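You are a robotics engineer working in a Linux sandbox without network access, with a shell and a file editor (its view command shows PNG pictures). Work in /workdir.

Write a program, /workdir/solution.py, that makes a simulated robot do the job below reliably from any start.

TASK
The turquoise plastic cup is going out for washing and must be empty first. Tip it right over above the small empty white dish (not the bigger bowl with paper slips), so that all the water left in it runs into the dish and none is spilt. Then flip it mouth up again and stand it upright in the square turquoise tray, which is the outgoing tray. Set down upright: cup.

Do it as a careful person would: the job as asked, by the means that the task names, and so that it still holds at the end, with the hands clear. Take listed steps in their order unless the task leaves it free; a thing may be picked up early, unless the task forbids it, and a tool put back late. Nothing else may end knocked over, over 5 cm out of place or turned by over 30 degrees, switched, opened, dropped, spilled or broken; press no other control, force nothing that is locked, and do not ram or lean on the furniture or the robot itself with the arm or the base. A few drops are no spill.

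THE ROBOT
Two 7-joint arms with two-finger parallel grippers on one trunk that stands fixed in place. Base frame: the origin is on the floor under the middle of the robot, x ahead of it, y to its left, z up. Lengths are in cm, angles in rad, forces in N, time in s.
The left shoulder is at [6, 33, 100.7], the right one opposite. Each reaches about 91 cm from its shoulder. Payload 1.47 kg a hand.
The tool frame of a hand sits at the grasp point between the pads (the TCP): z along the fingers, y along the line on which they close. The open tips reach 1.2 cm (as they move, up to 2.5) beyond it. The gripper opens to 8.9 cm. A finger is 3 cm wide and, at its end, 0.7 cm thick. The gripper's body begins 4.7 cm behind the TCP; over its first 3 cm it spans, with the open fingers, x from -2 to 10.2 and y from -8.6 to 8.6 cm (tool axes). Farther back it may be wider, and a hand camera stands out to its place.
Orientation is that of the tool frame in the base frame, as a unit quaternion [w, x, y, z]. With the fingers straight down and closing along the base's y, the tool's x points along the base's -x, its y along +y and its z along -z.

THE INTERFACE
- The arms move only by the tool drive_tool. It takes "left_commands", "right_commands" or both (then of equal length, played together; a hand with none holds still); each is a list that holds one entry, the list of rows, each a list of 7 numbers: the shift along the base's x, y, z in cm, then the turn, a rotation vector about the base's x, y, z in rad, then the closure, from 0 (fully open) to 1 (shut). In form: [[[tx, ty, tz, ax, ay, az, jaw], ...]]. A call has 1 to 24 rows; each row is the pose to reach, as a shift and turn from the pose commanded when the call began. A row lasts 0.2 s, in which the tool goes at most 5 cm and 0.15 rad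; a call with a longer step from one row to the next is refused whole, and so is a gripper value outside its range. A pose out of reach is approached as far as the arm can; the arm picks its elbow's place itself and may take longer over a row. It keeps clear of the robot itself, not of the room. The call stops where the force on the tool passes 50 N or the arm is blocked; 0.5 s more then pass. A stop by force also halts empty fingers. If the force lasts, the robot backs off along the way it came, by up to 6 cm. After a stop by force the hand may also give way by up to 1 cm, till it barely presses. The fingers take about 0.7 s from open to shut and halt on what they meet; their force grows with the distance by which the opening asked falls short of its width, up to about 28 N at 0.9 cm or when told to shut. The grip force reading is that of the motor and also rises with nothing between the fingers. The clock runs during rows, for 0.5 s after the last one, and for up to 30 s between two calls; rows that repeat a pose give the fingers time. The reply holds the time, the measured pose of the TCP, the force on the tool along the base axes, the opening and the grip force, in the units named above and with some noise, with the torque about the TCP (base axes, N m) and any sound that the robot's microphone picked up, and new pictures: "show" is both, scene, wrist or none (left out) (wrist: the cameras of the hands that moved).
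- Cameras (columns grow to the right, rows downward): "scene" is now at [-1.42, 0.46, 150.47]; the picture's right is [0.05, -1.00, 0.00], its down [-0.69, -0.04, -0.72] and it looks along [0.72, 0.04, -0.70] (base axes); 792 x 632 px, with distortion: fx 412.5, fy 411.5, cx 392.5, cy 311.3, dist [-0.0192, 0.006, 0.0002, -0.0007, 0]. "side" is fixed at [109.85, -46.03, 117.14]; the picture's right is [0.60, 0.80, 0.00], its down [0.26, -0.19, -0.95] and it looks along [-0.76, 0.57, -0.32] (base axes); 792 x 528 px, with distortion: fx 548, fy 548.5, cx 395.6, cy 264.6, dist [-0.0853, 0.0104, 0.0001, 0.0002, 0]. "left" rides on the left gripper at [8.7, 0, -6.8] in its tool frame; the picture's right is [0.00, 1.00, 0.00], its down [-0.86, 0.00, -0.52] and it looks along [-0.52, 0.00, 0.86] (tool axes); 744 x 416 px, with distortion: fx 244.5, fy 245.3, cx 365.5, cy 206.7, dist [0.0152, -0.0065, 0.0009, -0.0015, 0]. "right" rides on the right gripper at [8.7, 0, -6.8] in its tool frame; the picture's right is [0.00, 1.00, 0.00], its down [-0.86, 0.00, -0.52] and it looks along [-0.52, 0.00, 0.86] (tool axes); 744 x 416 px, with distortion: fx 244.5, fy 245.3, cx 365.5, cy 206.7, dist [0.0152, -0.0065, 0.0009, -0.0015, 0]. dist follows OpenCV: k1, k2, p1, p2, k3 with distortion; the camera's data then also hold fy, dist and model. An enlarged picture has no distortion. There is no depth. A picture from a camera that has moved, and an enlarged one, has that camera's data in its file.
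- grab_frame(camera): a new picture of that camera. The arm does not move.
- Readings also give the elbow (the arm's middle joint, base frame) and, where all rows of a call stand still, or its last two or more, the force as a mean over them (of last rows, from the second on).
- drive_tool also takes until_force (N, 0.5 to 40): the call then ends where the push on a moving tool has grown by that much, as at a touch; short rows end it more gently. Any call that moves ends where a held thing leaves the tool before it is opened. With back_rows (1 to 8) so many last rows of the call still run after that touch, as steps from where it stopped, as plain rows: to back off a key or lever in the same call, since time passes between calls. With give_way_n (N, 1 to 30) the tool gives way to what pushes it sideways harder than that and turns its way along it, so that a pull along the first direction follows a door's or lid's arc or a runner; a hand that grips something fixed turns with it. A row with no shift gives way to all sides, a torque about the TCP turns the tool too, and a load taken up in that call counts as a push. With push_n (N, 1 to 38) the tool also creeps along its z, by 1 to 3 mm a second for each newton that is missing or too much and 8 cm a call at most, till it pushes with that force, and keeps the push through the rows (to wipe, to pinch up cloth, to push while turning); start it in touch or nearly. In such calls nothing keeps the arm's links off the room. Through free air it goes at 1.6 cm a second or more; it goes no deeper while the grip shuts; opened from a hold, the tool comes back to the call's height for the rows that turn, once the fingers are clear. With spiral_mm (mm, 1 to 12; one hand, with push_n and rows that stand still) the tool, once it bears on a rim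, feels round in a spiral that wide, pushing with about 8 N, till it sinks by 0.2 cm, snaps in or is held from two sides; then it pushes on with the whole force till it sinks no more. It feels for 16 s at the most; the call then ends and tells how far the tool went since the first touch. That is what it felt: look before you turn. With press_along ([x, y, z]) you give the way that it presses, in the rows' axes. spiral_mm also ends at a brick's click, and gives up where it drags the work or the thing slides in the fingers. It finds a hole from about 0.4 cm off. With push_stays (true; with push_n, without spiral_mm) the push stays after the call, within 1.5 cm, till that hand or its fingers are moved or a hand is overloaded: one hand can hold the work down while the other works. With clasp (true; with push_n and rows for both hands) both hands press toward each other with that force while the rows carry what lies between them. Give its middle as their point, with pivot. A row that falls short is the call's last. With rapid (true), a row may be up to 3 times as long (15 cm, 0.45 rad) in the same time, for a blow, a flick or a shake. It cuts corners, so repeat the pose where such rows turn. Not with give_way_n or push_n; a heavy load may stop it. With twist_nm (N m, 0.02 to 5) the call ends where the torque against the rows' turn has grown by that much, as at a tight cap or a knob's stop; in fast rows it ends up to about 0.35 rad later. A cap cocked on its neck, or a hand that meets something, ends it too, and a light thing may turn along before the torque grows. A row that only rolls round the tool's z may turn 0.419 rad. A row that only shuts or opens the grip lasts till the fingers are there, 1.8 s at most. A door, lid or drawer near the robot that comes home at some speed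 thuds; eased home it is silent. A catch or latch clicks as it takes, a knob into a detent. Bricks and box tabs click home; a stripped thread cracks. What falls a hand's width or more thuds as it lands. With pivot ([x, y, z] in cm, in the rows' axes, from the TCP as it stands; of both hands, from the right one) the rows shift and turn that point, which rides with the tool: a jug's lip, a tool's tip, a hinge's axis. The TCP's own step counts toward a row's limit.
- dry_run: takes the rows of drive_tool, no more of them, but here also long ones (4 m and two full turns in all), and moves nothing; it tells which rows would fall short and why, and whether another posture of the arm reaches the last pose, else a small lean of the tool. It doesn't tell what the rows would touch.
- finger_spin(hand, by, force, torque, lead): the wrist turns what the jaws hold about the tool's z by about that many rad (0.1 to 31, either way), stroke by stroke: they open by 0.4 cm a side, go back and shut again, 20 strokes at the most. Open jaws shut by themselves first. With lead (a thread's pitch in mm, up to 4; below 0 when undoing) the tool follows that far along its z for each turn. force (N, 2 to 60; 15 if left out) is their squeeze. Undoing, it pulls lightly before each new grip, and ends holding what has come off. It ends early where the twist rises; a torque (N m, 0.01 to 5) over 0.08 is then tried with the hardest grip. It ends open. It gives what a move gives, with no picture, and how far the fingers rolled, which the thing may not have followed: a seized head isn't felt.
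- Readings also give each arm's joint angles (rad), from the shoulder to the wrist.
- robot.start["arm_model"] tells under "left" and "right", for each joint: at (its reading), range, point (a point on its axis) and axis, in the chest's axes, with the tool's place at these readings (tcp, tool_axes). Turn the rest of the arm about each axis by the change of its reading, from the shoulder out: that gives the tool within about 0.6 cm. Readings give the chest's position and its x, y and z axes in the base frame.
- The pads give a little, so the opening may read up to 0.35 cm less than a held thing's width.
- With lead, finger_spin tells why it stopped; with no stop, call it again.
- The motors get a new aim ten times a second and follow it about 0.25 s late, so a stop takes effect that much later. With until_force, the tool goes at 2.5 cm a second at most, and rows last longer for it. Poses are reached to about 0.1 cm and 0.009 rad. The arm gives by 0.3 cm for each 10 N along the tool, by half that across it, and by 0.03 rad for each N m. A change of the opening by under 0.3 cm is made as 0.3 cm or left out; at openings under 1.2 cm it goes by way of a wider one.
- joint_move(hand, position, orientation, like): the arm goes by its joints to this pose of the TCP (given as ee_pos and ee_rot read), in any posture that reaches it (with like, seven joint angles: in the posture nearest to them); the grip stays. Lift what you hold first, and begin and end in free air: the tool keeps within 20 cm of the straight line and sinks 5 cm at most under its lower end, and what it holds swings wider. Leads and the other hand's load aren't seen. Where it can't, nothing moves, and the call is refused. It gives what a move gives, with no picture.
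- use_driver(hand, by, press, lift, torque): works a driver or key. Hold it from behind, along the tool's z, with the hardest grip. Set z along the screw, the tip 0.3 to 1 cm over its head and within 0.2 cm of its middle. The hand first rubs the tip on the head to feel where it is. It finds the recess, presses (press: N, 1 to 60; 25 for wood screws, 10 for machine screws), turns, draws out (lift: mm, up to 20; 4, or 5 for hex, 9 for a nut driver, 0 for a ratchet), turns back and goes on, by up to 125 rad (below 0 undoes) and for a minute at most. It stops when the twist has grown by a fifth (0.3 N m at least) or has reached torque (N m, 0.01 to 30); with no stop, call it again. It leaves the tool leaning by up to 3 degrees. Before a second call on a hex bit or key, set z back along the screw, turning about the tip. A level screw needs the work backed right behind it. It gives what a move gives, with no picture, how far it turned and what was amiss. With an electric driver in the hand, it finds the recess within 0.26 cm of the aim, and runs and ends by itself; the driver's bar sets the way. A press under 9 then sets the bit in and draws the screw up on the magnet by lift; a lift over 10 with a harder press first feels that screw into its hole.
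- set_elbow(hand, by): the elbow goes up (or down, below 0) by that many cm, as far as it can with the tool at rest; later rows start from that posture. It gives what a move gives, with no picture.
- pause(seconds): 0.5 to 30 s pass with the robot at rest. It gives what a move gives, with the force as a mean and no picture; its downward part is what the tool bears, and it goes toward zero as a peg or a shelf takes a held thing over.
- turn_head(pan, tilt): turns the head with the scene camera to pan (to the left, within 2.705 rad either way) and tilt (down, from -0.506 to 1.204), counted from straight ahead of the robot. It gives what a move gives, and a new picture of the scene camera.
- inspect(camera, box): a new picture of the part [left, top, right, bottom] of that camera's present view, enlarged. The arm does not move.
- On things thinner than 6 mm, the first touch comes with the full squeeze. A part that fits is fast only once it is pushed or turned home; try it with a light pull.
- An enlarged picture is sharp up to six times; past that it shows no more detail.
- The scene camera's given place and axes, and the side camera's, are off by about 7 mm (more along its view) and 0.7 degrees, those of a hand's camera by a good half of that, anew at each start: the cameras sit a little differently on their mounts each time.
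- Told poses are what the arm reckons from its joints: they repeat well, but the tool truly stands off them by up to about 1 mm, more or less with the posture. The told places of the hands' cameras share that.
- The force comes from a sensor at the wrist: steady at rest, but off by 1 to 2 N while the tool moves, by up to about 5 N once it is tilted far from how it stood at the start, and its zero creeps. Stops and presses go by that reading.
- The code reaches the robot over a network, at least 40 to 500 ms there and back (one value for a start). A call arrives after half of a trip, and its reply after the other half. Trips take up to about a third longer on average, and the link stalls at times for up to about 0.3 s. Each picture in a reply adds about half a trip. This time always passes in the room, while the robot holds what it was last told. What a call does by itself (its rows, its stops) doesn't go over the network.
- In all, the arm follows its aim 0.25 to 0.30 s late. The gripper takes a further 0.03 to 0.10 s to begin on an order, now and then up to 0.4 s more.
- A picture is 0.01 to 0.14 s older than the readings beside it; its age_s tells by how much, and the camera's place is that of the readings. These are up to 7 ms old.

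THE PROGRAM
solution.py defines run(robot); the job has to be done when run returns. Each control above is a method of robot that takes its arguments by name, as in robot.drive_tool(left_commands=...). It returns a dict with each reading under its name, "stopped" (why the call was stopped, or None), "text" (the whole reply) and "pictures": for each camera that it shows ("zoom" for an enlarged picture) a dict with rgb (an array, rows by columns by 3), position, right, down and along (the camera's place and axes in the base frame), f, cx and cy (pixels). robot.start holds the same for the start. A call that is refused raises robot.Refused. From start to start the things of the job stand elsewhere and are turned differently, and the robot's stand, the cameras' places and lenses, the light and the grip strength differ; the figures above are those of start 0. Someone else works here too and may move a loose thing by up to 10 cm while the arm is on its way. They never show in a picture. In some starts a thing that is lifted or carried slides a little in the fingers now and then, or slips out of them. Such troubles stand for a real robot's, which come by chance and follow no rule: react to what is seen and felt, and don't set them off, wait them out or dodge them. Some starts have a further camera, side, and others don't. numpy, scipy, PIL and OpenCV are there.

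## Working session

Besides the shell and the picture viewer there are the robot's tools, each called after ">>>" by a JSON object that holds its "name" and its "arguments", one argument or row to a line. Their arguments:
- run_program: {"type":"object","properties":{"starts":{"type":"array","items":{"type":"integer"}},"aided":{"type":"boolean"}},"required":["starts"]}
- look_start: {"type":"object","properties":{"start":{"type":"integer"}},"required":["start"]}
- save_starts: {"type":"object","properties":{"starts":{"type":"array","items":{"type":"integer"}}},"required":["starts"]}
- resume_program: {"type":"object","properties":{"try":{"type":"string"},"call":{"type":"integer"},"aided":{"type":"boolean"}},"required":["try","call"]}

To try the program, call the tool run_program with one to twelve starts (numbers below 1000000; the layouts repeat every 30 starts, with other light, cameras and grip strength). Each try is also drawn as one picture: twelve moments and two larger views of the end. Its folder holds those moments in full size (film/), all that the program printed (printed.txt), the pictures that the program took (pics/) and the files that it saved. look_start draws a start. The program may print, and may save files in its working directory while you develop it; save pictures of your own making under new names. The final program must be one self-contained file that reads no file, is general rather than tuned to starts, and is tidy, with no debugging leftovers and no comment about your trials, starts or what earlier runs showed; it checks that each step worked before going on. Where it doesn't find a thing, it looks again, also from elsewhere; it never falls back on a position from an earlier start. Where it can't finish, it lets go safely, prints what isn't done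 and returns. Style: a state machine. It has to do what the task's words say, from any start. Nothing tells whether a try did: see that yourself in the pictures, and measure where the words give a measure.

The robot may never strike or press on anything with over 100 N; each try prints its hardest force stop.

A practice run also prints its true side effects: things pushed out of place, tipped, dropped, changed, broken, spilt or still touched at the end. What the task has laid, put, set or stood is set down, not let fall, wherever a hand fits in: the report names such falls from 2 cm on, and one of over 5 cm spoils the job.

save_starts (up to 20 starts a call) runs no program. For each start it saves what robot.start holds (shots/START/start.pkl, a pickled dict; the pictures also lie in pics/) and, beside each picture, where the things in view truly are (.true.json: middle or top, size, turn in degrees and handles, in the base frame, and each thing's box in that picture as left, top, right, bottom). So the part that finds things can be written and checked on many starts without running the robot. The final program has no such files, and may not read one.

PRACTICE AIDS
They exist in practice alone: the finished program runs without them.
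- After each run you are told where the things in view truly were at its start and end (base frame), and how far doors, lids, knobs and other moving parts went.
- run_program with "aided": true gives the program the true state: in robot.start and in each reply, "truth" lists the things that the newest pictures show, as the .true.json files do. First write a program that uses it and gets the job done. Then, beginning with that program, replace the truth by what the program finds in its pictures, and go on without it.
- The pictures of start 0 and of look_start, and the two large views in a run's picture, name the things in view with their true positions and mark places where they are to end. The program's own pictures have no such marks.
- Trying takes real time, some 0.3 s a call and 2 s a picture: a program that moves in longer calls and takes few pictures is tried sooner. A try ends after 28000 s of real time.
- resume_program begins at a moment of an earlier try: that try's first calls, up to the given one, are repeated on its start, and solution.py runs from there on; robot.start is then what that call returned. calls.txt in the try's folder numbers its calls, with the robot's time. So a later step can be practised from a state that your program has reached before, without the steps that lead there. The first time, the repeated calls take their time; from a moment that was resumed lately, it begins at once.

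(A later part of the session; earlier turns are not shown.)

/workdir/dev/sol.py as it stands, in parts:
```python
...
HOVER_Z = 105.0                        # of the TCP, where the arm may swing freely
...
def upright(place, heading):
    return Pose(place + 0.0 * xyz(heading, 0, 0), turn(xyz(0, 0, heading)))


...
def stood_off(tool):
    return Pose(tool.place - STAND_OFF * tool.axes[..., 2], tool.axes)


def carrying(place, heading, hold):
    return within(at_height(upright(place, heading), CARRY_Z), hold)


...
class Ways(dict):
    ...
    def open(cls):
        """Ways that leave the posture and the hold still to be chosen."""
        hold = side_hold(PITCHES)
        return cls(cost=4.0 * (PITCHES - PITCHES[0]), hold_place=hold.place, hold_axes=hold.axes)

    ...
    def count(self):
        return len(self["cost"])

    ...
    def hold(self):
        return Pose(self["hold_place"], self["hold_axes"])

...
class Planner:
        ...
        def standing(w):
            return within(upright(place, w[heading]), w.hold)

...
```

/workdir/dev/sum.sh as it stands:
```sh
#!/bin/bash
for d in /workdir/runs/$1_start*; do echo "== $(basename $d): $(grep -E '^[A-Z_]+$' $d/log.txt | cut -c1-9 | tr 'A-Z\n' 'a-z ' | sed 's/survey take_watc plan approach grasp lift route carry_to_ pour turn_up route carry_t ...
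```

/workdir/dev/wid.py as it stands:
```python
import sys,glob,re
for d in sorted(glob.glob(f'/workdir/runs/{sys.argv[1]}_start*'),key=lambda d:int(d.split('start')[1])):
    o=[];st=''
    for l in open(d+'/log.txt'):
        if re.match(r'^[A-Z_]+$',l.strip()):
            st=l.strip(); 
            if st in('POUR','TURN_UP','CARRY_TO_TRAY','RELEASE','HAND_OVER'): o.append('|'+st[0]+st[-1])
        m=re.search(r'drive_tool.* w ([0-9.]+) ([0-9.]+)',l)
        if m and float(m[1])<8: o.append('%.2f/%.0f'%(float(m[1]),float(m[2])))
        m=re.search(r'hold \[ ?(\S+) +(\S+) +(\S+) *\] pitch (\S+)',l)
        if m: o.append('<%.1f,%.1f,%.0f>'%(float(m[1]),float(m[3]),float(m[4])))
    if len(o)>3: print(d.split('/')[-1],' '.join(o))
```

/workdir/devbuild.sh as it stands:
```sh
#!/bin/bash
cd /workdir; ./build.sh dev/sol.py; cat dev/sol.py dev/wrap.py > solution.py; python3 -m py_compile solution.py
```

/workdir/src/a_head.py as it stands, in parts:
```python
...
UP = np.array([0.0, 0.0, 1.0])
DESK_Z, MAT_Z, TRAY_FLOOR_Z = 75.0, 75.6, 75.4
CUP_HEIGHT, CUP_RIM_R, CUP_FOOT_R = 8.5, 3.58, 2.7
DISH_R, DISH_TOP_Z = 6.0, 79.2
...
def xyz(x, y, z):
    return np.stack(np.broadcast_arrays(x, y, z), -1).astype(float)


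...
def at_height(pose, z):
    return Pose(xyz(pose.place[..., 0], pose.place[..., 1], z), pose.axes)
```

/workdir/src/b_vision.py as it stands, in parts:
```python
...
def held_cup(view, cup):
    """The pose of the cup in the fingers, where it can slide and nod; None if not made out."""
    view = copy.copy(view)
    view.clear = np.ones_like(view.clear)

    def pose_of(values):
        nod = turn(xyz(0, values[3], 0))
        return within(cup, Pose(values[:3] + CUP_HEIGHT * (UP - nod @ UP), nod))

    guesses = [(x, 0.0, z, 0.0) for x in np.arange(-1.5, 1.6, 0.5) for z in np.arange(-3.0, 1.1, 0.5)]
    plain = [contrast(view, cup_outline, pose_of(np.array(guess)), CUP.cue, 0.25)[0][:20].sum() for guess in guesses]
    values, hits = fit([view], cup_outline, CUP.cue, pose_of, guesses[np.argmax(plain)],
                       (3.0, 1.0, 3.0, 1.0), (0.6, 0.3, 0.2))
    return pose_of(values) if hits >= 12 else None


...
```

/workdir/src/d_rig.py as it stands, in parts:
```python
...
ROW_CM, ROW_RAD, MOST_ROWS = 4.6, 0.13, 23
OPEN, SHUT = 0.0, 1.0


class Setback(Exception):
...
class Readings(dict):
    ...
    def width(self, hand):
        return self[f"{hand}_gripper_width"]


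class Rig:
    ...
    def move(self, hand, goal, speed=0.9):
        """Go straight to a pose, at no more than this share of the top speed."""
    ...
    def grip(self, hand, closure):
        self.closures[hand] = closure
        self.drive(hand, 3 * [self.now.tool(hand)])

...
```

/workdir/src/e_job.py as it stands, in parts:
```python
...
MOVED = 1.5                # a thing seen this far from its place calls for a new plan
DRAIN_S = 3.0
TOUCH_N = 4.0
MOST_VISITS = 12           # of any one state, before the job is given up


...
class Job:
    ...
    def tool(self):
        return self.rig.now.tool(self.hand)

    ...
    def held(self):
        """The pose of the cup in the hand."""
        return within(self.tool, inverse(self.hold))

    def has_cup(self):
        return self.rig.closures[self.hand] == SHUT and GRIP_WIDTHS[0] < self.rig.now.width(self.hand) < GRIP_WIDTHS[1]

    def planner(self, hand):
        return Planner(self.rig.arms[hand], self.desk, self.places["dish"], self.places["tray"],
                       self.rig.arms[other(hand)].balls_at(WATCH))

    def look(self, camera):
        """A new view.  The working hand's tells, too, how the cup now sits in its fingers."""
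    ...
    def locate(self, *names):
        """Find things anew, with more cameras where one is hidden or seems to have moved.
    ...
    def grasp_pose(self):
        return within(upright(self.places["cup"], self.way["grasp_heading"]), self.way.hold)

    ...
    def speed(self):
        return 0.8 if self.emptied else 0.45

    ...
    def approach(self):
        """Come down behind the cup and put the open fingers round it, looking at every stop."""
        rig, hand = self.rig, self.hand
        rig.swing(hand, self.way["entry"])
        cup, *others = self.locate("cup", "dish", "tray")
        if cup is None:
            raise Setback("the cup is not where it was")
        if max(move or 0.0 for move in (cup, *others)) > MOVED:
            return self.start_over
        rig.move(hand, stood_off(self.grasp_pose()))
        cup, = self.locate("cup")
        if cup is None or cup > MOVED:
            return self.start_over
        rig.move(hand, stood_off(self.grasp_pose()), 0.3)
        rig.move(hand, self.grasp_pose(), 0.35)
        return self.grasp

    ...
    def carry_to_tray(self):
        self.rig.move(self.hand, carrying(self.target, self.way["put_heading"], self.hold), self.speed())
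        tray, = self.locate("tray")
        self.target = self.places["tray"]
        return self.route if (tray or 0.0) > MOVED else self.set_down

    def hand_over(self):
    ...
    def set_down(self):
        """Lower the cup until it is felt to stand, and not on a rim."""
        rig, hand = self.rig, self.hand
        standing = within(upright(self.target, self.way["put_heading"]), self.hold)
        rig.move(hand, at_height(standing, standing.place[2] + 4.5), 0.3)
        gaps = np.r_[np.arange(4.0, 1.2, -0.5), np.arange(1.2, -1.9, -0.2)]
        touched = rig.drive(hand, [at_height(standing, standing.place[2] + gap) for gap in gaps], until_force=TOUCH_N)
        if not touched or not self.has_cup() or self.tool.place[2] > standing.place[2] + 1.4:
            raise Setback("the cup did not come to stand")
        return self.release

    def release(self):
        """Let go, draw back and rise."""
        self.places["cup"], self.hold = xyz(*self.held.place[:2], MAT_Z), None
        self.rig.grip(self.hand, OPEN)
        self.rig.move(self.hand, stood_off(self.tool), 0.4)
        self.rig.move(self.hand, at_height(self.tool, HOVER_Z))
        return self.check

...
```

```bash
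cd /workdir && python3 - <<'E'
import re
def sub(f,a,b):
    s=open(f).read(); assert s.count(a)==1,(f,a,s.count(a)); open(f,'w').write(s.replace(a,b))
sub('src/a_head.py','8.5, 3.58, 2.7','8.5, 3.64, 2.7')
sub('src/b_vision.py','np.arange(-3.0, 1.1, 0.5)','np.arange(-2.0, 2.6, 0.5)')
sub('src/b_vision.py','"""The pose of the cup in the fingers, where it can slide and nod; None if not made out."""','"""The pose of the cup between the fingers, where it can slide and nod; None if not made out."""')
sub('src/e_job.py','''        rig, hand = self.rig, self.hand
        cup, = self.locate("cup")
        if cup is not None and cup < 1.2:
            rig.move(hand, self.grasp_pose(), 0.2)
''','''        """Centre the fingers on the cup and shut them."""
        rig, hand = self.rig, self.hand
        cup = held_cup(self.look(hand), upright(self.places["cup"], self.way["grasp_heading"]))
        mouth = cup and cup.place + CUP_HEIGHT * cup.axes[:, 2]
        if cup is not None and np.linalg.norm(mouth - self.places["cup"] - CUP_HEIGHT * UP) < MOVED:
            self.places["cup"] = xyz(*mouth[:2], MAT_Z)
            rig.move(hand, self.grasp_pose(), 0.2)
''')
sub('src/e_job.py','''        self.rig.move(self.hand, carrying(self.target, self.way["put_heading"], self.hold), self.speed())
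        tray, = self.locate("tray")
        self.target = self.places["tray"]
        return self.route if (tray or 0.0) > MOVED else self.set_down
''','''        self.rig.move(self.hand, carrying(self.target, self.way["put_heading"], self.hold), self.speed())
        tray, = self.locate("tray")
        self.target = self.places["tray"]
        return self.route if (tray or 0.0) > MOVED or self.has_slid() else self.set_down
''')
sub('src/e_job.py','''    def planner(self, hand):''','''    def has_slid(self):
        """Whether the cup sits otherwise in the fingers than when the way was planned."""
        return np.linalg.norm(self.hold.place - self.way.hold.place) > SLID

    def planner(self, hand):''')
sub('src/e_job.py','''DRAIN_S = 3.0
''','''SLID = 0.5                 # and so does a cup that has slid this far in the fingers
DRAIN_S = 3.0
''')
sub('src/e_job.py','''        if not touched or not self.has_cup() or self.tool.place[2] > standing.place[2] + 1.4:
            raise''','''        self.look(hand)
        if not touched or self.held.place[2] > self.target[2] + 1.0:
            raise''')
sub('src/e_job.py','''        """Let go, draw back and rise."""
        self.places["cup"], self.hold = xyz(*self.held.place[:2], MAT_Z), None
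        self.rig.grip(self.hand, OPEN)
        self.rig.move(self.hand, stood_off(self.tool), 0.4)
        self.rig.move(self.hand, at_height(self.tool, HOVER_Z))
''','''        """Let go, with the fingers spread no more than needed, draw back and rise."""
        rig, hand = self.rig, self.hand
        self.places["cup"], self.hold = xyz(*self.held.place[:2], MAT_Z), None
        rig.grip(hand, 1.0 - (rig.now.width(hand) + 2 * FINGER_PLAY) / OPEN_WIDTH)
        rig.move(hand, stood_off(self.tool), 0.4)
        rig.grip(hand, OPEN)
        rig.move(hand, at_height(self.tool, HOVER_Z))
''')
sub('src/e_job.py','''TOUCH_N = 4.0
''','''TOUCH_N = 4.0
FINGER_PLAY = 0.7          # between a pad and the cup that it lets go of
''')
sub('src/d_rig.py','OPEN, SHUT = 0.0, 1.0\n','OPEN, SHUT = 0.0, 1.0\nOPEN_WIDTH = 8.9\n')
E
./devbuild.sh
```

```text
(no output)
```

>>> {"name": "run_program", "arguments": {
  "starts": [17,18,19,20,21,22,23,24,25,26,27,28],
  "aided": true
}}

```text
start 17: the program ran to its end; ended at 97 s after 51 calls; force stops 0; side effects: none; picture: runs/009_start17/film.png
truly, at the start (base frame, cm): brush water cup middle [68.1, -2.6, 79.9], turned -178.0 degrees; white sorting dish middle [60.4, 22.5, 77.4], turned -80.0 degrees; scrap tray top [54.1, -22.5, 75.4], turned 23.0 degrees; scrap tray middle [54.1, -22.5, 76.5], turned 23.0 degrees
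truly, at the end (base frame, cm): brush water cup middle [53.6, -22.6, 79.7], turned 145.0 degrees; white sorting dish middle [60.4, 22.5, 77.4], turned -80.0 degrees; scrap tray top [54.1, -22.5, 75.4], turned 23.0 degrees; teal album cover middle [63.0, 39.2, 81.8], turned to -0.0 degrees (shut 0.0, open 150.0)
truly, parts that move: blue album back cover turns from 0 (shut) to 120 (open) degrees: 0 at the start, 0 to 0 on the way, 0 at the end; pale blue album page turns from 0 (shut) to 120 (open) degrees: 0 at the start, 0 to 0 on the way, 0 at the end; pocket album page turns from 0 (shut) to 120 (open) degrees: 0 at the start, 0 to 0 on the way, 0 at the end; silver yarn wrap turns from 0 (shut) to 170 (open) degrees: 0 at the start, 0 to 0 on the way, 0 at the end; thick yarn strands turns from 0 (shut) to 170 (open) degrees: -0 at the start, -0 to -0 on the way, -0 at the end; teal album cover turns from 0 (shut) to 150 (open) degrees: -0 at the start, -0 to -0 on the way, -0 at the end; upper yarn knot turns from 0 (shut) to 190 (open) degrees: 0 at the start, 0 to 0 on the way, 0 at the end; long yarn tassel turns from 0 (shut) to 190 (open) degrees: -0 at the start, -0 to -0 on the way, -0 at the end
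Done: the cup was emptied into the dish and stands in the tray.

start 18: the program ran to its end; ended at 104 s after 50 calls; force stops 0; side effects: none; picture: runs/009_start18/film.png
truly, at the start (base frame, cm): brush water cup middle [56.5, 22.4, 79.9], turned -161.0 degrees; white sorting dish middle [89.6, 20.5, 77.4], turned -82.0 degrees; scrap tray top [61.4, -10.4, 75.4], turned -5.0 degrees; scrap tray middle [61.4, -10.4, 76.5], turned -5.0 degrees
truly, at the end (base frame, cm): brush water cup middle [61.3, -10.2, 79.7], turned 144.0 degrees; white sorting dish middle [89.6, 20.5, 77.4], turned -82.0 degrees; scrap tray top [61.4, -10.4, 75.4], turned -5.0 degrees
truly, parts that move: blue album back cover turns from 0 (shut) to 120 (open) degrees: 0 at the start, 0 to 0 on the way, 0 at the end; pale blue album page turns from 0 (shut) to 120 (open) degrees: 0 at the start, 0 to 0 on the way, 0 at the end; pocket album page turns from 0 (shut) to 120 (open) degrees: 0 at the start, 0 to 0 on the way, 0 at the end; silver yarn wrap turns from 0 (shut) to 170 (open) degrees: 0 at the start, 0 to 0 on the way, 0 at the end; thick yarn strands turns from 0 (shut) to 170 (open) degrees: -0 at the start, -0 to -0 on the way, -0 at the end; teal album cover turns from 0 (shut) to 150 (open) degrees: -0 at the start, -0 to -0 on the way, -0 at the end; long yarn tassel turns from 0 (shut) to 190 (open) degrees: -0 at the start, -0 to -0 on the way, -0 at the end; upper yarn knot turns from 0 (shut) to 190 (open) degrees: 0 at the start, 0 to 0 on the way, 0 at the end
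Done: the cup was emptied into the dish and stands in the tray.

start 19: the program ran to its end; ended at 99 s after 49 calls; force stops 0; side effects: none; picture: runs/009_start19/film.png
truly, at the start (base frame, cm): brush water cup middle [68.5, 15.9, 79.9], turned -130.0 degrees; white sorting dish middle [82.0, 17.3, 77.4], turned -100.0 degrees; scrap tray top [59.8, -18.3, 75.4], turned -147.0 degrees; scrap tray middle [59.8, -18.3, 76.5], turned -147.0 degrees
truly, at the end (base frame, cm): brush water cup middle [59.2, -18.0, 79.7], turned -171.0 degrees; white sorting dish middle [82.0, 17.3, 77.4], turned -100.0 degrees; scrap tray top [59.8, -18.3, 75.4], turned -147.0 degrees
truly, parts that move: blue album back cover turns from 0 (shut) to 120 (open) degrees: 0 at the start, 0 to 0 on the way, 0 at the end; pocket album page turns from 0 (shut) to 120 (open) degrees: 0 at the start, 0 to 0 on the way, 0 at the end; pale blue album page turns from 0 (shut) to 120 (open) degrees: 0 at the start, 0 to 0 on the way, 0 at the end; teal album cover turns from 0 (shut) to 150 (open) degrees: -0 at the start, -0 to -0 on the way, -0 at the end; silver yarn wrap turns from 0 (shut) to 170 (open) degrees: 0 at the start, 0 to 0 on the way, 0 at the end; thick yarn strands turns from 0 (shut) to 170 (open) degrees: -0 at the start, -0 to -0 on the way, -0 at the end; long yarn tassel turns from 0 (shut) to 190 (open) degrees: -0 at the start, -0 to -0 on the way, -0 at the end; upper yarn knot turns from 0 (shut) to 190 (open) degrees: 0 at the start, 0 to 0 on the way, 0 at the end
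Done: the cup was emptied into the dish and stands in the tray.

start 20: the program ran to its end; ended at 95 s after 49 calls; force stops 0; side effects: none; picture: runs/009_start20/film.png
truly, at the start (base frame, cm): brush water cup middle [56.3, 18.7, 79.9], turned 63.0 degrees; white sorting dish middle [85.8, 19.0, 77.4], turned 64.0 degrees; scrap tray top [60.1, -14.9, 75.4], turned -155.0 degrees
truly, at the end (base frame, cm): brush water cup middle [60.6, -15.3, 79.7], turned 2.0 degrees; white sorting dish middle [85.8, 19.0, 77.4], turned 64.0 degrees; scrap tray top [60.1, -14.9, 75.4], turned -155.0 degrees; purple tasselled tag middle [61.0, 40.5, 83.2], turned -90.0 degrees; teal album cover middle [58.0, 44.2, 81.8], turned to -0.0 degrees (shut 0.0, open 150.0); winter mini album middle [61.6, 43.3, 82.1], turned -90.0 degrees; pocket album page middle [61.1, 40.0, 80.7], turned to 0.0 degrees (shut 0.0, open 120.0)
truly, parts that move: blue album back cover turns from 0 (shut) to 120 (open) degrees: 0 at the start, 0 to 0 on the way, 0 at the end; pale blue album page turns from 0 (shut) to 120 (open) degrees: 0 at the start, 0 to 0 on the way, 0 at the end; silver yarn wrap turns from 0 (shut) to 170 (open) degrees: 0 at the start, 0 to 0 on the way, 0 at the end; pocket album page turns from 0 (shut) to 120 (open) degrees: 0 at the start, 0 to 0 on the way, 0 at the end; thick yarn strands turns from 0 (shut) to 170 (open) degrees: -0 at the start, -0 to -0 on the way, -0 at the end; upper yarn knot turns from 0 (shut) to 190 (open) degrees: 0 at the start, 0 to 0 on the way, 0 at the end; long yarn tassel turns from 0 (shut) to 190 (open) degrees: -0 at the start, -0 to -0 on the way, -0 at the end; teal album cover turns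 from 0 (shut) to 150 (open) degrees: -0 at the start, -0 to -0 on the way, -0 at the end
Done: the cup was emptied into the dish and stands in the tray.

start 21: the program ran to its end; ended at 106 s after 50 calls; force stops 0; side effects: none; picture: runs/009_start21/film.png
truly, at the start (base frame, cm): brush water cup middle [55.1, 14.5, 79.9], turned 164.0 degrees; white sorting dish middle [88.9, 17.1, 77.4], turned 108.0 degrees; scrap tray top [63.9, -28.4, 75.4], turned -3.0 degrees; purple tasselled tag middle [66.0, 35.5, 83.2], turned -90.0 degrees; teal album cover middle [63.0, 39.2, 81.8], turned to -0.0 degrees (shut 0.0, open 150.0); lilac vellum scrap middle [58.6, 34.3, 75.6], its own corners [[56.5, 36.3, 75.6], [57.9, 33.4, 75.6], [60.5, 31.7, 75.6], [59.4, 35.7, 75.6]], 100% lying open; pocket album page middle [66.1, 35.0, 80.7], turned to 0.0 degrees (shut 0.0, open 120.0); winter mini album middle [66.6, 38.3, 82.1], turned -90.0 degrees; blue album back cover middle [70.7, 31.8, 81.4], turned to 0.0 degrees (shut 0.0, open 120.0); pale blue album page middle [69.4, 34.6, 81.3], turned to 0.0 degrees (shut 0.0, open 120.0); thick yarn strands middle [71.1, 39.5, 84.8], turned to -0.0 degrees (shut 0.0, open 170.0); silver yarn wrap middle [73.0, 38.9, 86.0], turned to 0.0 degrees (shut 0.0, open 170.0); round album tag middle [65.6, 42.9, 80.2], turned to 0.0 degrees (shut 0.0, open 150.0); long yarn tassel middle [73.1, 38.3, 83.0], turned to -0.0 degrees (shut 0.0, open 190.0); upper yarn knot middle [74.0, 40.6, 86.0], turned to 0.0 degrees (shut 0.0, open 190.0)
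truly, at the end (base frame, cm): brush water cup middle [63.9, -28.4, 79.7], turned 96.0 degrees; white sorting dish middle [88.9, 17.1, 77.4], turned 108.0 degrees; scrap tray top [63.9, -28.4, 75.4], turned -3.0 degrees; teal album cover middle [63.0, 39.2, 81.8], turned to -0.0 degrees (shut 0.0, open 150.0)
truly, parts that move: teal album cover turns from 0 (shut) to 150 (open) degrees: -0 at the start, -0 to -0 on the way, -0 at the end; pocket album page turns from 0 (shut) to 120 (open) degrees: 0 at the start, 0 to 0 on the way, 0 at the end; blue album back cover turns from 0 (shut) to 120 (open) degrees: 0 at the start, 0 to 0 on the way, 0 at the end; pale blue album page turns from 0 (shut) to 120 (open) degrees: 0 at the start, 0 to 0 on the way, 0 at the end; thick yarn strands turns from 0 (shut) to 170 (open) degrees: -0 at the start, -0 to -0 on the way, -0 at the end; silver yarn wrap turns from 0 (shut) to 170 (open) degrees: 0 at the start, 0 to 0 on the way, 0 at the end; round album tag turns from 0 (shut) to 150 (open) degrees: 0 at the start, 0 to 0 on the way, 0 at the end; long yarn tassel turns from 0 (shut) to 190 (open) degrees: -0 at the start, -0 to -0 on the way, -0 at the end
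Done: the cup was emptied into the dish and stands in the tray.

start 22: the program ran to its end; ended at 99 s after 49 calls; force stops 0; side effects: none; picture: runs/009_start22/film.png
truly, at the start (base frame, cm): brush water cup middle [54.9, 14.7, 79.9], turned -54.0 degrees; white sorting dish middle [72.5, 22.0, 77.4], turned -131.0 degrees; scrap tray top [55.1, -19.1, 75.4], turned 132.0 degrees; purple tasselled tag middle [61.0, 40.5, 83.2], turned -90.0 degrees; teal album cover middle [58.0, 44.2, 81.8], turned to -0.0 degrees (shut 0.0, open 150.0); winter mini album middle [61.6, 43.3, 82.1], turned -90.0 degrees; pocket album page middle [61.1, 40.0, 80.7], turned to 0.0 degrees (shut 0.0, open 120.0); lilac vellum scrap middle [53.6, 39.3, 75.6], its own corners [[51.5, 41.3, 75.6], [52.9, 38.4, 75.6], [55.5, 36.7, 75.6], [54.4, 40.7, 75.6]], 100% lying open; scrap tray middle [55.1, -19.1, 76.5], turned 132.0 degrees; blue album back cover middle [65.7, 36.8, 81.4], turned to 0.0 degrees (shut 0.0, open 120.0); pale blue album page middle [64.4, 39.6, 81.3], turned to 0.0 degrees (shut 0.0, open 120.0); thick yarn strands middle [66.1, 44.5, 84.8], turned to -0.0 degrees (shut 0.0, open 170.0); silver yarn wrap middle [68.0, 43.9, 86.0], turned to 0.0 degrees (shut 0.0, open 170.0)
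truly, at the end (base frame, cm): brush water cup middle [54.9, -19.1, 79.7], turned -117.0 degrees; white sorting dish middle [72.5, 22.0, 77.4], turned -131.0 degrees; scrap tray top [55.1, -19.1, 75.4], turned 132.0 degrees; purple tasselled tag middle [61.0, 40.5, 83.2], turned -90.0 degrees; teal album cover middle [58.0, 44.2, 81.8], turned to -0.0 degrees (shut 0.0, open 150.0); winter mini album middle [61.6, 43.3, 82.1], turned -90.0 degrees; pocket album page middle [61.1, 40.0, 80.7], turned to 0.0 degrees (shut 0.0, open 120.0)
truly, parts that move: teal album cover turns from 0 (shut) to 150 (open) degrees: -0 at the start, -0 to -0 on the way, -0 at the end; pocket album page turns from 0 (shut) to 120 (open) degrees: 0 at the start, 0 to 0 on the way, 0 at the end; blue album back cover turns from 0 (shut) to 120 (open) degrees: 0 at the start, 0 to 0 on the way, 0 at the end; pale blue album page turns from 0 (shut) to 120 (open) degrees: 0 at the start, 0 to 0 on the way, 0 at the end; thick yarn strands turns from 0 (shut) to 170 (open) degrees: -0 at the start, -0 to -0 on the way, -0 at the end; silver yarn wrap turns from 0 (shut) to 170 (open) degrees: 0 at the start, 0 to 0 on the way, 0 at the end; upper yarn knot turns from 0 (shut) to 190 (open) degrees: 0 at the start, 0 to 0 on the way, 0 at the end; long yarn tassel turns from 0 (shut) to 190 (open) degrees: -0 at the start, -0 to -0 on the way, -0 at the end
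Done: the cup was emptied into the dish and stands in the tray.

start 23: the program ran to its end; ended at 155 s after 68 calls; force stops 0; side effects: none; picture: runs/009_start23/film.png
truly, at the start (base frame, cm): brush water cup middle [76.8, 9.0, 79.9], turned 103.0 degrees; white sorting dish middle [84.5, 23.9, 77.4], turned -43.0 degrees; scrap tray top [69.8, -21.1, 75.4], turned -51.0 degrees
truly, at the end (base frame, cm): brush water cup middle [68.8, -21.0, 79.7], turned 74.0 degrees; white sorting dish middle [84.5, 23.9, 77.4], turned -43.0 degrees; scrap tray top [69.8, -21.1, 75.4], turned -51.0 degrees; teal album cover middle [63.0, 39.2, 81.8], turned to -0.0 degrees (shut 0.0, open 150.0)
truly, parts that move: blue album back cover turns from 0 (shut) to 120 (open) degrees: 0 at the start, 0 to 0 on the way, 0 at the end; pale blue album page turns from 0 (shut) to 120 (open) degrees: 0 at the start, 0 to 0 on the way, 0 at the end; pocket album page turns from 0 (shut) to 120 (open) degrees: 0 at the start, 0 to 0 on the way, 0 at the end; silver yarn wrap turns from 0 (shut) to 170 (open) degrees: 0 at the start, 0 to 0 on the way, 0 at the end; thick yarn strands turns from 0 (shut) to 170 (open) degrees: -0 at the start, -0 to -0 on the way, -0 at the end; teal album cover turns from 0 (shut) to 150 (open) degrees: -0 at the start, -0 to -0 on the way, -0 at the end; upper yarn knot turns from 0 (shut) to 190 (open) degrees: 0 at the start, 0 to 0 on the way, 0 at the end; long yarn tassel turns from 0 (shut) to 190 (open) degrees: -0 at the start, -0 to -0 on the way, -0 at the end
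check: the cup is not seen standing
Not found standing on the desk: cup, tray
Not done: the cup is not standing in the tray.

start 24: the program ran to its end; ended at 97 s after 54 calls; force stops 0; side effects: none; picture: runs/009_start24/film.png
truly, at the start (base frame, cm): brush water cup middle [59.6, 0.1, 79.9], turned -63.0 degrees; white sorting dish middle [82.0, 13.7, 77.4], turned 143.0 degrees; scrap tray top [55.8, -19.7, 75.4], turned 37.0 degrees; purple tasselled tag middle [61.0, 35.5, 83.2], turned -90.0 degrees; scrap tray middle [55.8, -19.7, 76.5], turned 37.0 degrees; teal album cover middle [57.9, 39.2, 81.8], turned to -0.0 degrees (shut 0.0, open 150.0)
truly, at the end (base frame, cm): brush water cup middle [55.5, -19.6, 79.7], turned -81.0 degrees; white sorting dish middle [82.0, 13.7, 77.4], turned 143.0 degrees; scrap tray top [55.8, -19.7, 75.4], turned 37.0 degrees; teal album cover middle [57.9, 39.2, 81.8], turned to -0.0 degrees (shut 0.0, open 150.0); purple tasselled tag middle [61.0, 35.5, 83.2], turned -90.0 degrees; winter mini album middle [61.6, 38.3, 82.1], turned -90.0 degrees; pocket album page middle [61.1, 35.0, 80.7], turned to 0.0 degrees (shut 0.0, open 120.0); thick yarn strands middle [66.0, 39.5, 84.8], turned to -0.0 degrees (shut 0.0, open 170.0); silver yarn wrap middle [67.9, 38.9, 86.0], turned to 0.0 degrees (shut 0.0, open 170.0); lilac vellum scrap middle [53.6, 34.3, 75.6], its own corners [[51.5, 36.3, 75.6], [52.9, 33.4, 75.6], [55.5, 31.7, 75.6], [54.3, 35.7, 75.6]], 100% lying open
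truly, parts that move: teal album cover turns from 0 (shut) to 150 (open) degrees: -0 at the start, -0 to -0 on the way, -0 at the end; blue album back cover turns from 0 (shut) to 120 (open) degrees: 0 at the start, 0 to 0 on the way, 0 at the end; silver yarn wrap turns from 0 (shut) to 170 (open) degrees: 0 at the start, 0 to 0 on the way, 0 at the end; pale blue album page turns from 0 (shut) to 120 (open) degrees: 0 at the start, 0 to 0 on the way, 0 at the end; thick yarn strands turns from 0 (shut) to 170 (open) degrees: -0 at the start, -0 to -0 on the way, -0 at the end; pocket album page turns from 0 (shut) to 120 (open) degrees: 0 at the start, 0 to 0 on the way, 0 at the end; upper yarn knot turns from 0 (shut) to 190 (open) degrees: 0 at the start, 0 to 0 on the way, 0 at the end; long yarn tassel turns from 0 (shut) to 190 (open) degrees: -0 at the start, -0 to -0 on the way, -0 at the end
Done: the cup was emptied into the dish and stands in the tray.

start 25: the program ran to its end; ended at 101 s after 51 calls; force stops 0; side effects: none; picture: runs/009_start25/film.png
truly, at the start (base frame, cm): brush water cup middle [62.5, 11.5, 79.9], turned -119.0 degrees; white sorting dish middle [74.6, 2.1, 77.4], turned 90.0 degrees; scrap tray top [71.7, -13.9, 75.4], turned 114.0 degrees; purple tasselled tag middle [61.0, 40.5, 83.2], turned -90.0 degrees; teal album cover middle [58.0, 44.2, 81.8], turned to -0.0 degrees (shut 0.0, open 150.0); pocket album page middle [61.1, 40.0, 80.7], turned to 0.0 degrees (shut 0.0, open 120.0); winter mini album middle [61.6, 43.3, 82.1], turned -90.0 degrees; lilac vellum scrap middle [53.6, 39.3, 75.6], its own corners [[51.5, 41.3, 75.6], [52.9, 38.4, 75.6], [55.5, 36.7, 75.6], [54.4, 40.7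, 75.6]], 100% lying open; blue album back cover middle [65.7, 36.8, 81.4], turned to 0.0 degrees (shut 0.0, open 120.0); pale blue album page middle [64.4, 39.6, 81.3], turned to 0.0 degrees (shut 0.0, open 120.0); thick yarn strands middle [66.1, 44.5, 84.8], turned to -0.0 degrees (shut 0.0, open 170.0); silver yarn wrap middle [68.0, 43.9, 86.0], turned to 0.0 degrees (shut 0.0, open 170.0); long yarn tassel middle [68.1, 43.3, 83.0], turned to -0.0 degrees (shut 0.0, open 190.0); upper yarn knot middle [69.0, 45.6, 86.0], turned to 0.0 degrees (shut 0.0, open 190.0); round album tag middle [60.6, 47.9, 80.2], turned to 0.0 degrees (shut 0.0, open 150.0)
truly, at the end (base frame, cm): brush water cup middle [71.1, -14.0, 79.7], turned -143.0 degrees; white sorting dish middle [74.6, 2.1, 77.4], turned 90.0 degrees; scrap tray top [71.7, -13.9, 75.4], turned 114.0 degrees; purple tasselled tag middle [61.0, 40.5, 83.2], turned -90.0 degrees; teal album cover middle [58.0, 44.2, 81.8], turned to -0.0 degrees (shut 0.0, open 150.0); winter mini album middle [61.6, 43.3, 82.1], turned -90.0 degrees; pocket album page middle [61.1, 40.0, 80.7], turned to 0.0 degrees (shut 0.0, open 120.0)
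truly, parts that move: teal album cover turns from 0 (shut) to 150 (open) degrees: -0 at the start, -0 to -0 on the way, -0 at the end; pocket album page turns from 0 (shut) to 120 (open) degrees: 0 at the start, 0 to 0 on the way, 0 at the end; blue album back cover turns from 0 (shut) to 120 (open) degrees: 0 at the start, 0 to 0 on the way, 0 at the end; pale blue album page turns from 0 (shut) to 120 (open) degrees: 0 at the start, 0 to 0 on the way, 0 at the end; thick yarn strands turns from 0 (shut) to 170 (open) degrees: -0 at the start, -0 to -0 on the way, -0 at the end; silver yarn wrap turns from 0 (shut) to 170 (open) degrees: 0 at the start, 0 to 0 on the way, 0 at the end; long yarn tassel turns from 0 (shut) to 190 (open) degrees: -0 at the start, -0 to -0 on the way, -0 at the end; upper yarn knot turns from 0 (shut) to 190 (open) degrees: 0 at the start, 0 to 0 on the way, 0 at the end
Done: the cup was emptied into the dish and stands in the tray.

start 26: the program ran to its end; ended at 109 s after 59 calls; force stops 0; side effects: none; picture: runs/009_start26/film.png
truly, at the start (base frame, cm): brush water cup middle [65.7, 0.9, 79.9], turned -124.0 degrees; white sorting dish middle [71.3, 24.3, 77.4], turned -106.0 degrees; scrap tray top [56.4, -27.6, 75.4], turned 99.0 degrees; scrap tray middle [56.4, -27.6, 76.5], turned 99.0 degrees
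truly, at the end (base frame, cm): brush water cup middle [54.4, -27.6, 79.7], turned 174.0 degrees; white sorting dish middle [71.3, 24.3, 77.4], turned -106.0 degrees; scrap tray top [55.3, -27.8, 75.4], turned 97.0 degrees; purple tasselled tag middle [61.0, 40.5, 83.2], turned -90.0 degrees; teal album cover middle [58.0, 44.2, 81.8], turned to -0.0 degrees (shut 0.0, open 150.0); winter mini album middle [61.6, 43.3, 82.1], turned -90.0 degrees; pocket album page middle [61.1, 40.0, 80.7], turned to 0.0 degrees (shut 0.0, open 120.0)
truly, parts that move: blue album back cover turns from 0 (shut) to 120 (open) degrees: 0 at the start, 0 to 0 on the way, 0 at the end; pale blue album page turns from 0 (shut) to 120 (open) degrees: 0 at the start, 0 to 0 on the way, 0 at the end; silver yarn wrap turns from 0 (shut) to 170 (open) degrees: 0 at the start, 0 to 0 on the way, 0 at the end; pocket album page turns from 0 (shut) to 120 (open) degrees: 0 at the start, 0 to 0 on the way, 0 at the end; thick yarn strands turns from 0 (shut) to 170 (open) degrees: -0 at the start, -0 to -0 on the way, -0 at the end; upper yarn knot turns from 0 (shut) to 190 (open) degrees: 0 at the start, 0 to 0 on the way, 0 at the end; long yarn tassel turns from 0 (shut) to 190 (open) degrees: -0 at the start, -0 to -0 on the way, -0 at the end; teal album cover turns from 0 (shut) to 150 (open) degrees: -0 at the start, -0 to -0 on the way, -0 at the end
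set_down: the cup did not come to stand
Done: the cup was emptied into the dish and stands in the tray.

start 27: the program ran to its end; ended at 95 s after 48 calls; force stops 0; side effects: none; picture: runs/009_start27/film.png
truly, at the start (base frame, cm): brush water cup middle [57.7, 4.8, 79.9], turned 48.0 degrees; white sorting dish middle [81.4, 14.5, 77.4], turned 58.0 degrees; scrap tray top [60.0, -28.4, 75.4], turned -78.0 degrees
truly, at the end (base frame, cm): brush water cup middle [59.0, -27.7, 79.7], turned 13.0 degrees; white sorting dish middle [81.4, 14.5, 77.4], turned 58.0 degrees; scrap tray top [60.0, -28.4, 75.4], turned -78.0 degrees; teal album cover middle [62.9, 39.2, 81.8], turned to -0.0 degrees (shut 0.0, open 150.0)
truly, parts that move: blue album back cover turns from 0 (shut) to 120 (open) degrees: 0 at the start, 0 to 0 on the way, 0 at the end; pale blue album page turns from 0 (shut) to 120 (open) degrees: 0 at the start, 0 to 0 on the way, 0 at the end; pocket album page turns from 0 (shut) to 120 (open) degrees: 0 at the start, 0 to 0 on the way, 0 at the end; silver yarn wrap turns from 0 (shut) to 170 (open) degrees: 0 at the start, 0 to 0 on the way, 0 at the end; thick yarn strands turns from 0 (shut) to 170 (open) degrees: -0 at the start, -0 to -0 on the way, -0 at the end; teal album cover turns from 0 (shut) to 150 (open) degrees: -0 at the start, -0 to -0 on the way, -0 at the end; upper yarn knot turns from 0 (shut) to 190 (open) degrees: 0 at the start, 0 to 0 on the way, 0 at the end; long yarn tassel turns from 0 (shut) to 190 (open) degrees: -0 at the start, -0 to -0 on the way, -0 at the end
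Done: the cup was emptied into the dish and stands in the tray.

start 28: the program ran to its end; ended at 103 s after 49 calls; force stops 0; side effects: none; picture: runs/009_start28/film.png
truly, at the start (base frame, cm): brush water cup middle [61.3, 17.7, 79.9], turned -19.0 degrees; white sorting dish middle [80.9, 3.7, 77.4], turned -7.0 degrees; scrap tray top [76.5, -19.4, 75.4], turned -129.0 degrees
truly, at the end (base frame, cm): brush water cup middle [76.7, -19.6, 79.7], turned -64.0 degrees; white sorting dish middle [80.9, 3.7, 77.4], turned -7.0 degrees; scrap tray top [76.5, -19.4, 75.4], turned -129.0 degrees; teal album cover middle [62.9, 39.2, 81.8], turned to -0.0 degrees (shut 0.0, open 150.0)
truly, parts that move: blue album back cover turns from 0 (shut) to 120 (open) degrees: 0 at the start, 0 to 0 on the way, 0 at the end; pale blue album page turns from 0 (shut) to 120 (open) degrees: 0 at the start, 0 to 0 on the way, 0 at the end; pocket album page turns from 0 (shut) to 120 (open) degrees: 0 at the start, 0 to 0 on the way, 0 at the end; silver yarn wrap turns from 0 (shut) to 170 (open) degrees: 0 at the start, 0 to 0 on the way, 0 at the end; thick yarn strands turns from 0 (shut) to 170 (open) degrees: -0 at the start, -0 to -0 on the way, -0 at the end; teal album cover turns from 0 (shut) to 150 (open) degrees: -0 at the start, -0 to -0 on the way, -0 at the end; upper yarn knot turns from 0 (shut) to 190 (open) degrees: 0 at the start, 0 to 0 on the way, 0 at the end; long yarn tassel turns from 0 (shut) to 190 (open) degrees: -0 at the start, -0 to -0 on the way, -0 at the end
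Done: the cup was emptied into the dish and stands in the tray.
```

```bash
cd /workdir && dev/sum.sh 009; python3 dev/wid.py 009; grep -v "joint_move" runs/009_start26/log.txt | cut -c1-200 | sed -n '/TURN_UP/,$p'
```

```text
== 009_start17: PLAIN 
   locate ['right', 'left', 'scene'] tray moved None at [ 53.93 -22.6 ] err [-0.17 -0.1 ];
== 009_start18: PLAIN 
== 009_start19: PLAIN 
== 009_start20: PLAIN 
== 009_start21: PLAIN 
== 009_start22: PLAIN 
== 009_start23: survey take_watc plan approach grasp lift route carry_to_ pour turn_up route carry_to_ set_down release check recover survey give_up 
   locate ['left', 'right', 'scene'] dish moved None at [84.88 24.33] err [0.38 0.43];
   locate ['left', 'right', 'scene'] cup moved None at [ 69.38 -21.1 ] err [ 0.58 -0.1 ]; tray moved 0.73 at [ 70.05 -21.29] err [ 0.25 -0.19];
   SETBACK the cup is not seen standing
== 009_start24: survey take_watc plan approach grasp lift route carry_to_ pour turn_up route carry_to_ route carry_to_ set_down release check finish 
== 009_start25: PLAIN 
   locate ['right', 'left', 'scene'] dish moved None at [74.9   2.26] err [0.3  0.16];
   locate ['right', 'left', 'scene'] tray moved None at [ 71.46 -14.14] err [-0.24 -0.24];
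== 009_start26: survey take_watc plan approach grasp lift route carry_to_ pour turn_up route carry_to_ set_down recover lift route carry_to_ set_down release check finish 
   SETBACK the cup did not come to stand
   !! MOVED tray [ 56.4 -27.6  76.5] [ 55.3 -27.8  75.4] right
== 009_start27: PLAIN 
== 009_start28: PLAIN 
   locate ['right', 'left', 'scene'] tray moved None at [ 76.98 -19.27] err [0.48 0.13];
009_start17 6.91/22 6.91/22 <-0.4,6.0,15> 6.91/22 <-0.5,6.0,15> |PR 6.91/22 6.91/21 6.91/21 |TP 6.91/21 6.91/21 <-0.4,5.9,15> |CY 6.91/21 <-0.3,5.9,17> 6.91/21 6.91/21 |RE
009_start18 6.80/28 6.80/27 <-0.5,5.8,14> 6.80/28 6.80/28 <-0.5,5.8,14> |PR 6.80/28 6.80/27 6.80/27 |TP 6.80/28 6.80/27 <-0.5,5.7,14> |CY 6.80/27 <-0.5,5.8,15> 6.80/27 6.80/27 |RE
009_start19 6.97/28 6.97/28 <-0.4,6.0,14> 6.97/28 <-0.4,6.0,14> |PR 6.97/28 6.97/27 6.97/27 |TP 6.97/27 6.97/27 <-0.4,5.9,15> |CY 6.97/27 <-0.3,6.0,23> 6.97/27 6.97/28 |RE
009_start20 6.80/28 6.80/28 <-0.5,5.9,15> 6.80/28 <-0.4,5.8,13> |PR 6.80/28 6.80/27 6.80/28 |TP 6.80/27 6.80/27 <-0.4,5.8,12> |CY 6.80/28 <-0.2,5.6,11> 6.80/28 6.80/27 |RE
009_start21 6.83/28 6.83/28 <-0.5,6.0,15> 6.83/28 6.83/28 <-0.4,5.8,13> |PR 6.83/28 6.67/24 6.59/28 |TP 6.59/27 6.59/27 <-0.6,4.8,16> |CY 6.51/25 <-0.5,4.4,14> 6.51/26 6.51/26 |RE 7.91/0 7.91/0
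009_start22 6.83/28 6.83/28 <-0.4,6.0,14> 6.83/27 <-0.3,6.1,14> |PR 6.83/28 6.83/27 6.83/27 |TP 6.83/27 6.83/27 <-0.4,6.0,14> |CY 6.83/27 <-0.3,6.0,18> 6.83/27 6.83/27 |RE
009_start23 6.96/27 6.96/27 <-0.3,5.7,13> 6.96/27 <-0.3,5.8,14> |PR 6.96/26 6.96/26 6.96/26 |TP 6.96/27 6.96/26 <-0.3,5.8,14> |CY 6.96/27 <-0.3,5.8,18> 6.96/26 6.96/26 |RE
009_start24 6.96/28 6.99/28 <-0.3,6.0,13> 6.99/27 <-0.4,6.0,13> |PR 6.99/28 6.99/28 6.99/28 |TP 6.99/28 6.92/27 <-0.5,5.9,13> |CY 6.68/26 <-0.5,5.2,13> <-0.5,5.2,14> |CY 6.68/26 <-0.5,5.2,15> 6.68/26 6.68/26 |RE
009_start25 6.96/28 6.96/28 <-0.4,6.0,15> 6.96/28 <-0.4,5.9,15> |PR 6.96/28 6.84/24 6.84/25 |TP 6.84/24 6.84/24 <-0.5,5.5,15> |CY 6.75/28 <-0.6,5.5,17> 6.75/27 6.75/28 |RE
009_start26 6.91/28 6.85/26 <-0.5,6.3,14> 6.85/26 <-0.5,6.3,14> |PR 6.85/26 6.85/25 6.85/26 |TP 6.72/28 6.72/27 <-0.6,5.6,13> |CY 6.02/28 <-0.6,5.6,13> 6.02/27 6.02/28 6.02/28 <-0.6,5.6,13> |CY 6.02/28 <-0.6,5.6,13> 6.02/27 6.02/27 |RE 7.36/0 7.36/0
009_start27 6.87/28 6.87/28 <-0.5,6.0,16> 6.87/28 <-0.6,6.1,16> |PR 6.87/28 6.87/27 6.87/27 |TP 6.87/28 6.87/27 <-0.5,6.1,17> |CY 6.87/27 <-0.4,6.1,27> 6.87/27 6.87/27 |RE
009_start28 6.93/28 6.93/28 <-0.3,5.9,14> 6.93/28 <-0.3,5.9,15> |PR 6.93/28 6.93/27 6.93/27 |TP 6.93/27 6.85/26 <-0.3,5.7,14> |CY 6.85/26 <-0.3,5.8,21> 6.85/26 6.85/26 |RE
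TURN_UP
      drive_tool right t 68.4 [73.38, 20.46, 88.03] [ 0.77  1.14 -0.1   0.98 -2.48  0.51  1.5 ] w 6.72 27.6 F [2.0, -1.0, -4.7] 
      drive_tool right t 71.6 [71.63, 21.8, 86.88] [ 0.59  1.14  0.25  0.99 -2.37  0.49  2.26] w 6.72 27.3 F [1.6, -0.9, -4.7] 
ROUTE
   locate ['right', 'left'] tray moved 0.80 at [ 56.09 -27.97] err [-0.31 -0.37];
   hold [-0.56 -0.18  5.59] pitch 13.4 err [-0.03  0.07 -0.17] {'yaw': -105.0, 'tilt': 0, 'foot_top_z': [81.4, 90.0]}
   way right cpu 0.3 cost 2.07 pitch 13 put_heading -52 before [ 0.46  0.39  0.11  2.26 -1.56  1.36  2.64]
CARRY_TO_TRAY
      drive_tool right t 77.4 [55.54, -27.71, 87.15] [ 0.49  0.38  0.08  2.27 -1.56  1.34  2.64] w 6.02 27.8 F [1.9, -0.9, -2.4] 
   locate ['right', 'left'] tray moved 0.65 at [ 56.28 -27.35] err [-0.12  0.25];
   hold [-0.56 -0.18  5.59] pitch 13.4 err [-0.47  0.76 -3.89] {'yaw': 179.0, 'tilt': 8, 'foot_top_z': [84.8, 94.6]}
SET_DOWN
      drive_tool right t 79.2 [55.82, -26.89, 85.49] [ 0.5   0.45  0.09  2.23 -1.55  1.36  2.66] w 6.02 27.4 F [1.6, -1.2, -2.1] 
      drive_tool right t 84.2 [55.78, -27.07, 79.2] [ 0.51  0.63  0.07  2.16 -1.59  1.36  2.78] w 6.02 27.9 F [1.5, -1.2, -2.6] 
   SETBACK the cup did not come to stand
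RECOVER
LIFT
      drive_tool right t 87.5 [55.77, -27.07, 87.13] [ 0.5   0.4   0.08  2.24 -1.54  1.35  2.63] w 6.02 28.1 F [1.6, -1.1, -2.4] 
ROUTE
   locate ['right', 'left', 'scene'] tray moved 0.33 at [ 56.42 -27.66] err [ 0.02 -0.06];
   hold [-0.56 -0.18  5.59] pitch 13.4 err [-0.45  0.8  -3.91] {'yaw': 179.0, 'tilt': 8, 'foot_top_z': [84.8, 94.5]}
   way right cpu 0.6 cost 1.93 pitch 13 put_heading -52 before [ 0.49  0.4   0.08  2.25 -1.56  1.34  2.63]
CARRY_TO_TRAY
      drive_tool right t 89.5 [55.9, -27.31, 87.11] [ 0.49  0.4   0.08  2.25 -1.56  1.34  2.63] w 6.02 27.6 F [1.3, -1.2, -2.3] 
   locate ['right', 'left'] tray moved 1.18 at [ 55.24 -27.7 ] err [-1.16 -0.1 ];
   hold [-0.56 -0.18  5.59] pitch 13.4 err [-0.52  0.86 -3.83] {'yaw': 179.0, 'tilt': 8, 'foot_top_z': [84.7, 94.5]}
SET_DOWN
      drive_tool right t 91.5 [54.85, -27.33, 85.42] [ 0.5   0.43  0.08  2.27 -1.56  1.35  2.67] w 6.02 27.1 F [1.5, -0.9, -2.3] 
      drive_tool right t 97.2 [54.79, -27.4, 79.45] [ 0.51  0.6   0.07  2.21 -1.59  1.36  2.79] w 6.02 27.3 F [1.5, -0.9, -0.7] stopped in row 22 (right hand): the force on the tool changed by as much
RELEASE
      drive_tool right t 98.8 [54.68, -27.41, 79.4] [ 0.51  0.6   0.07  2.21 -1.59  1.36  2.8 ] w 7.36 0.1 F [1.5, -1.1, -2.0] 
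      drive_tool right t 101.3 [49.27, -20.54, 81.51] [ 0.63  0.55  0.18  2.22 -1.41  1.48  2.78] w 7.36 0.1 F [1.7, -1.2, -2.2] 
      drive_tool right t 102.7 [49.27, -20.56, 81.52] [ 0.63  0.55  0.18  2.22 -1.41  1.48  2.78] w 8.9 0.0 F [1.7, -1.1, -2.1] 
      drive_tool right t 105.3 [49.31, -20.56, 105.0] [ 0.61 -0.03  0.22  2.25 -1.28  1.55  2.24] w 8.9 0.0 F [1.1, -1.4, -1.7] 
CHECK
   !! MOVED tray [ 56.4 -27.6  76.5] [ 55.3 -27.8  75.4] right
   locate ['right', 'left'] cup moved 0.76 at [ 54.48 -27.75] err [ 0.08 -0.15]; tray moved 0.48 at [ 55.63 -27.98] err [ 0.33 -0.18];
FINISH
```

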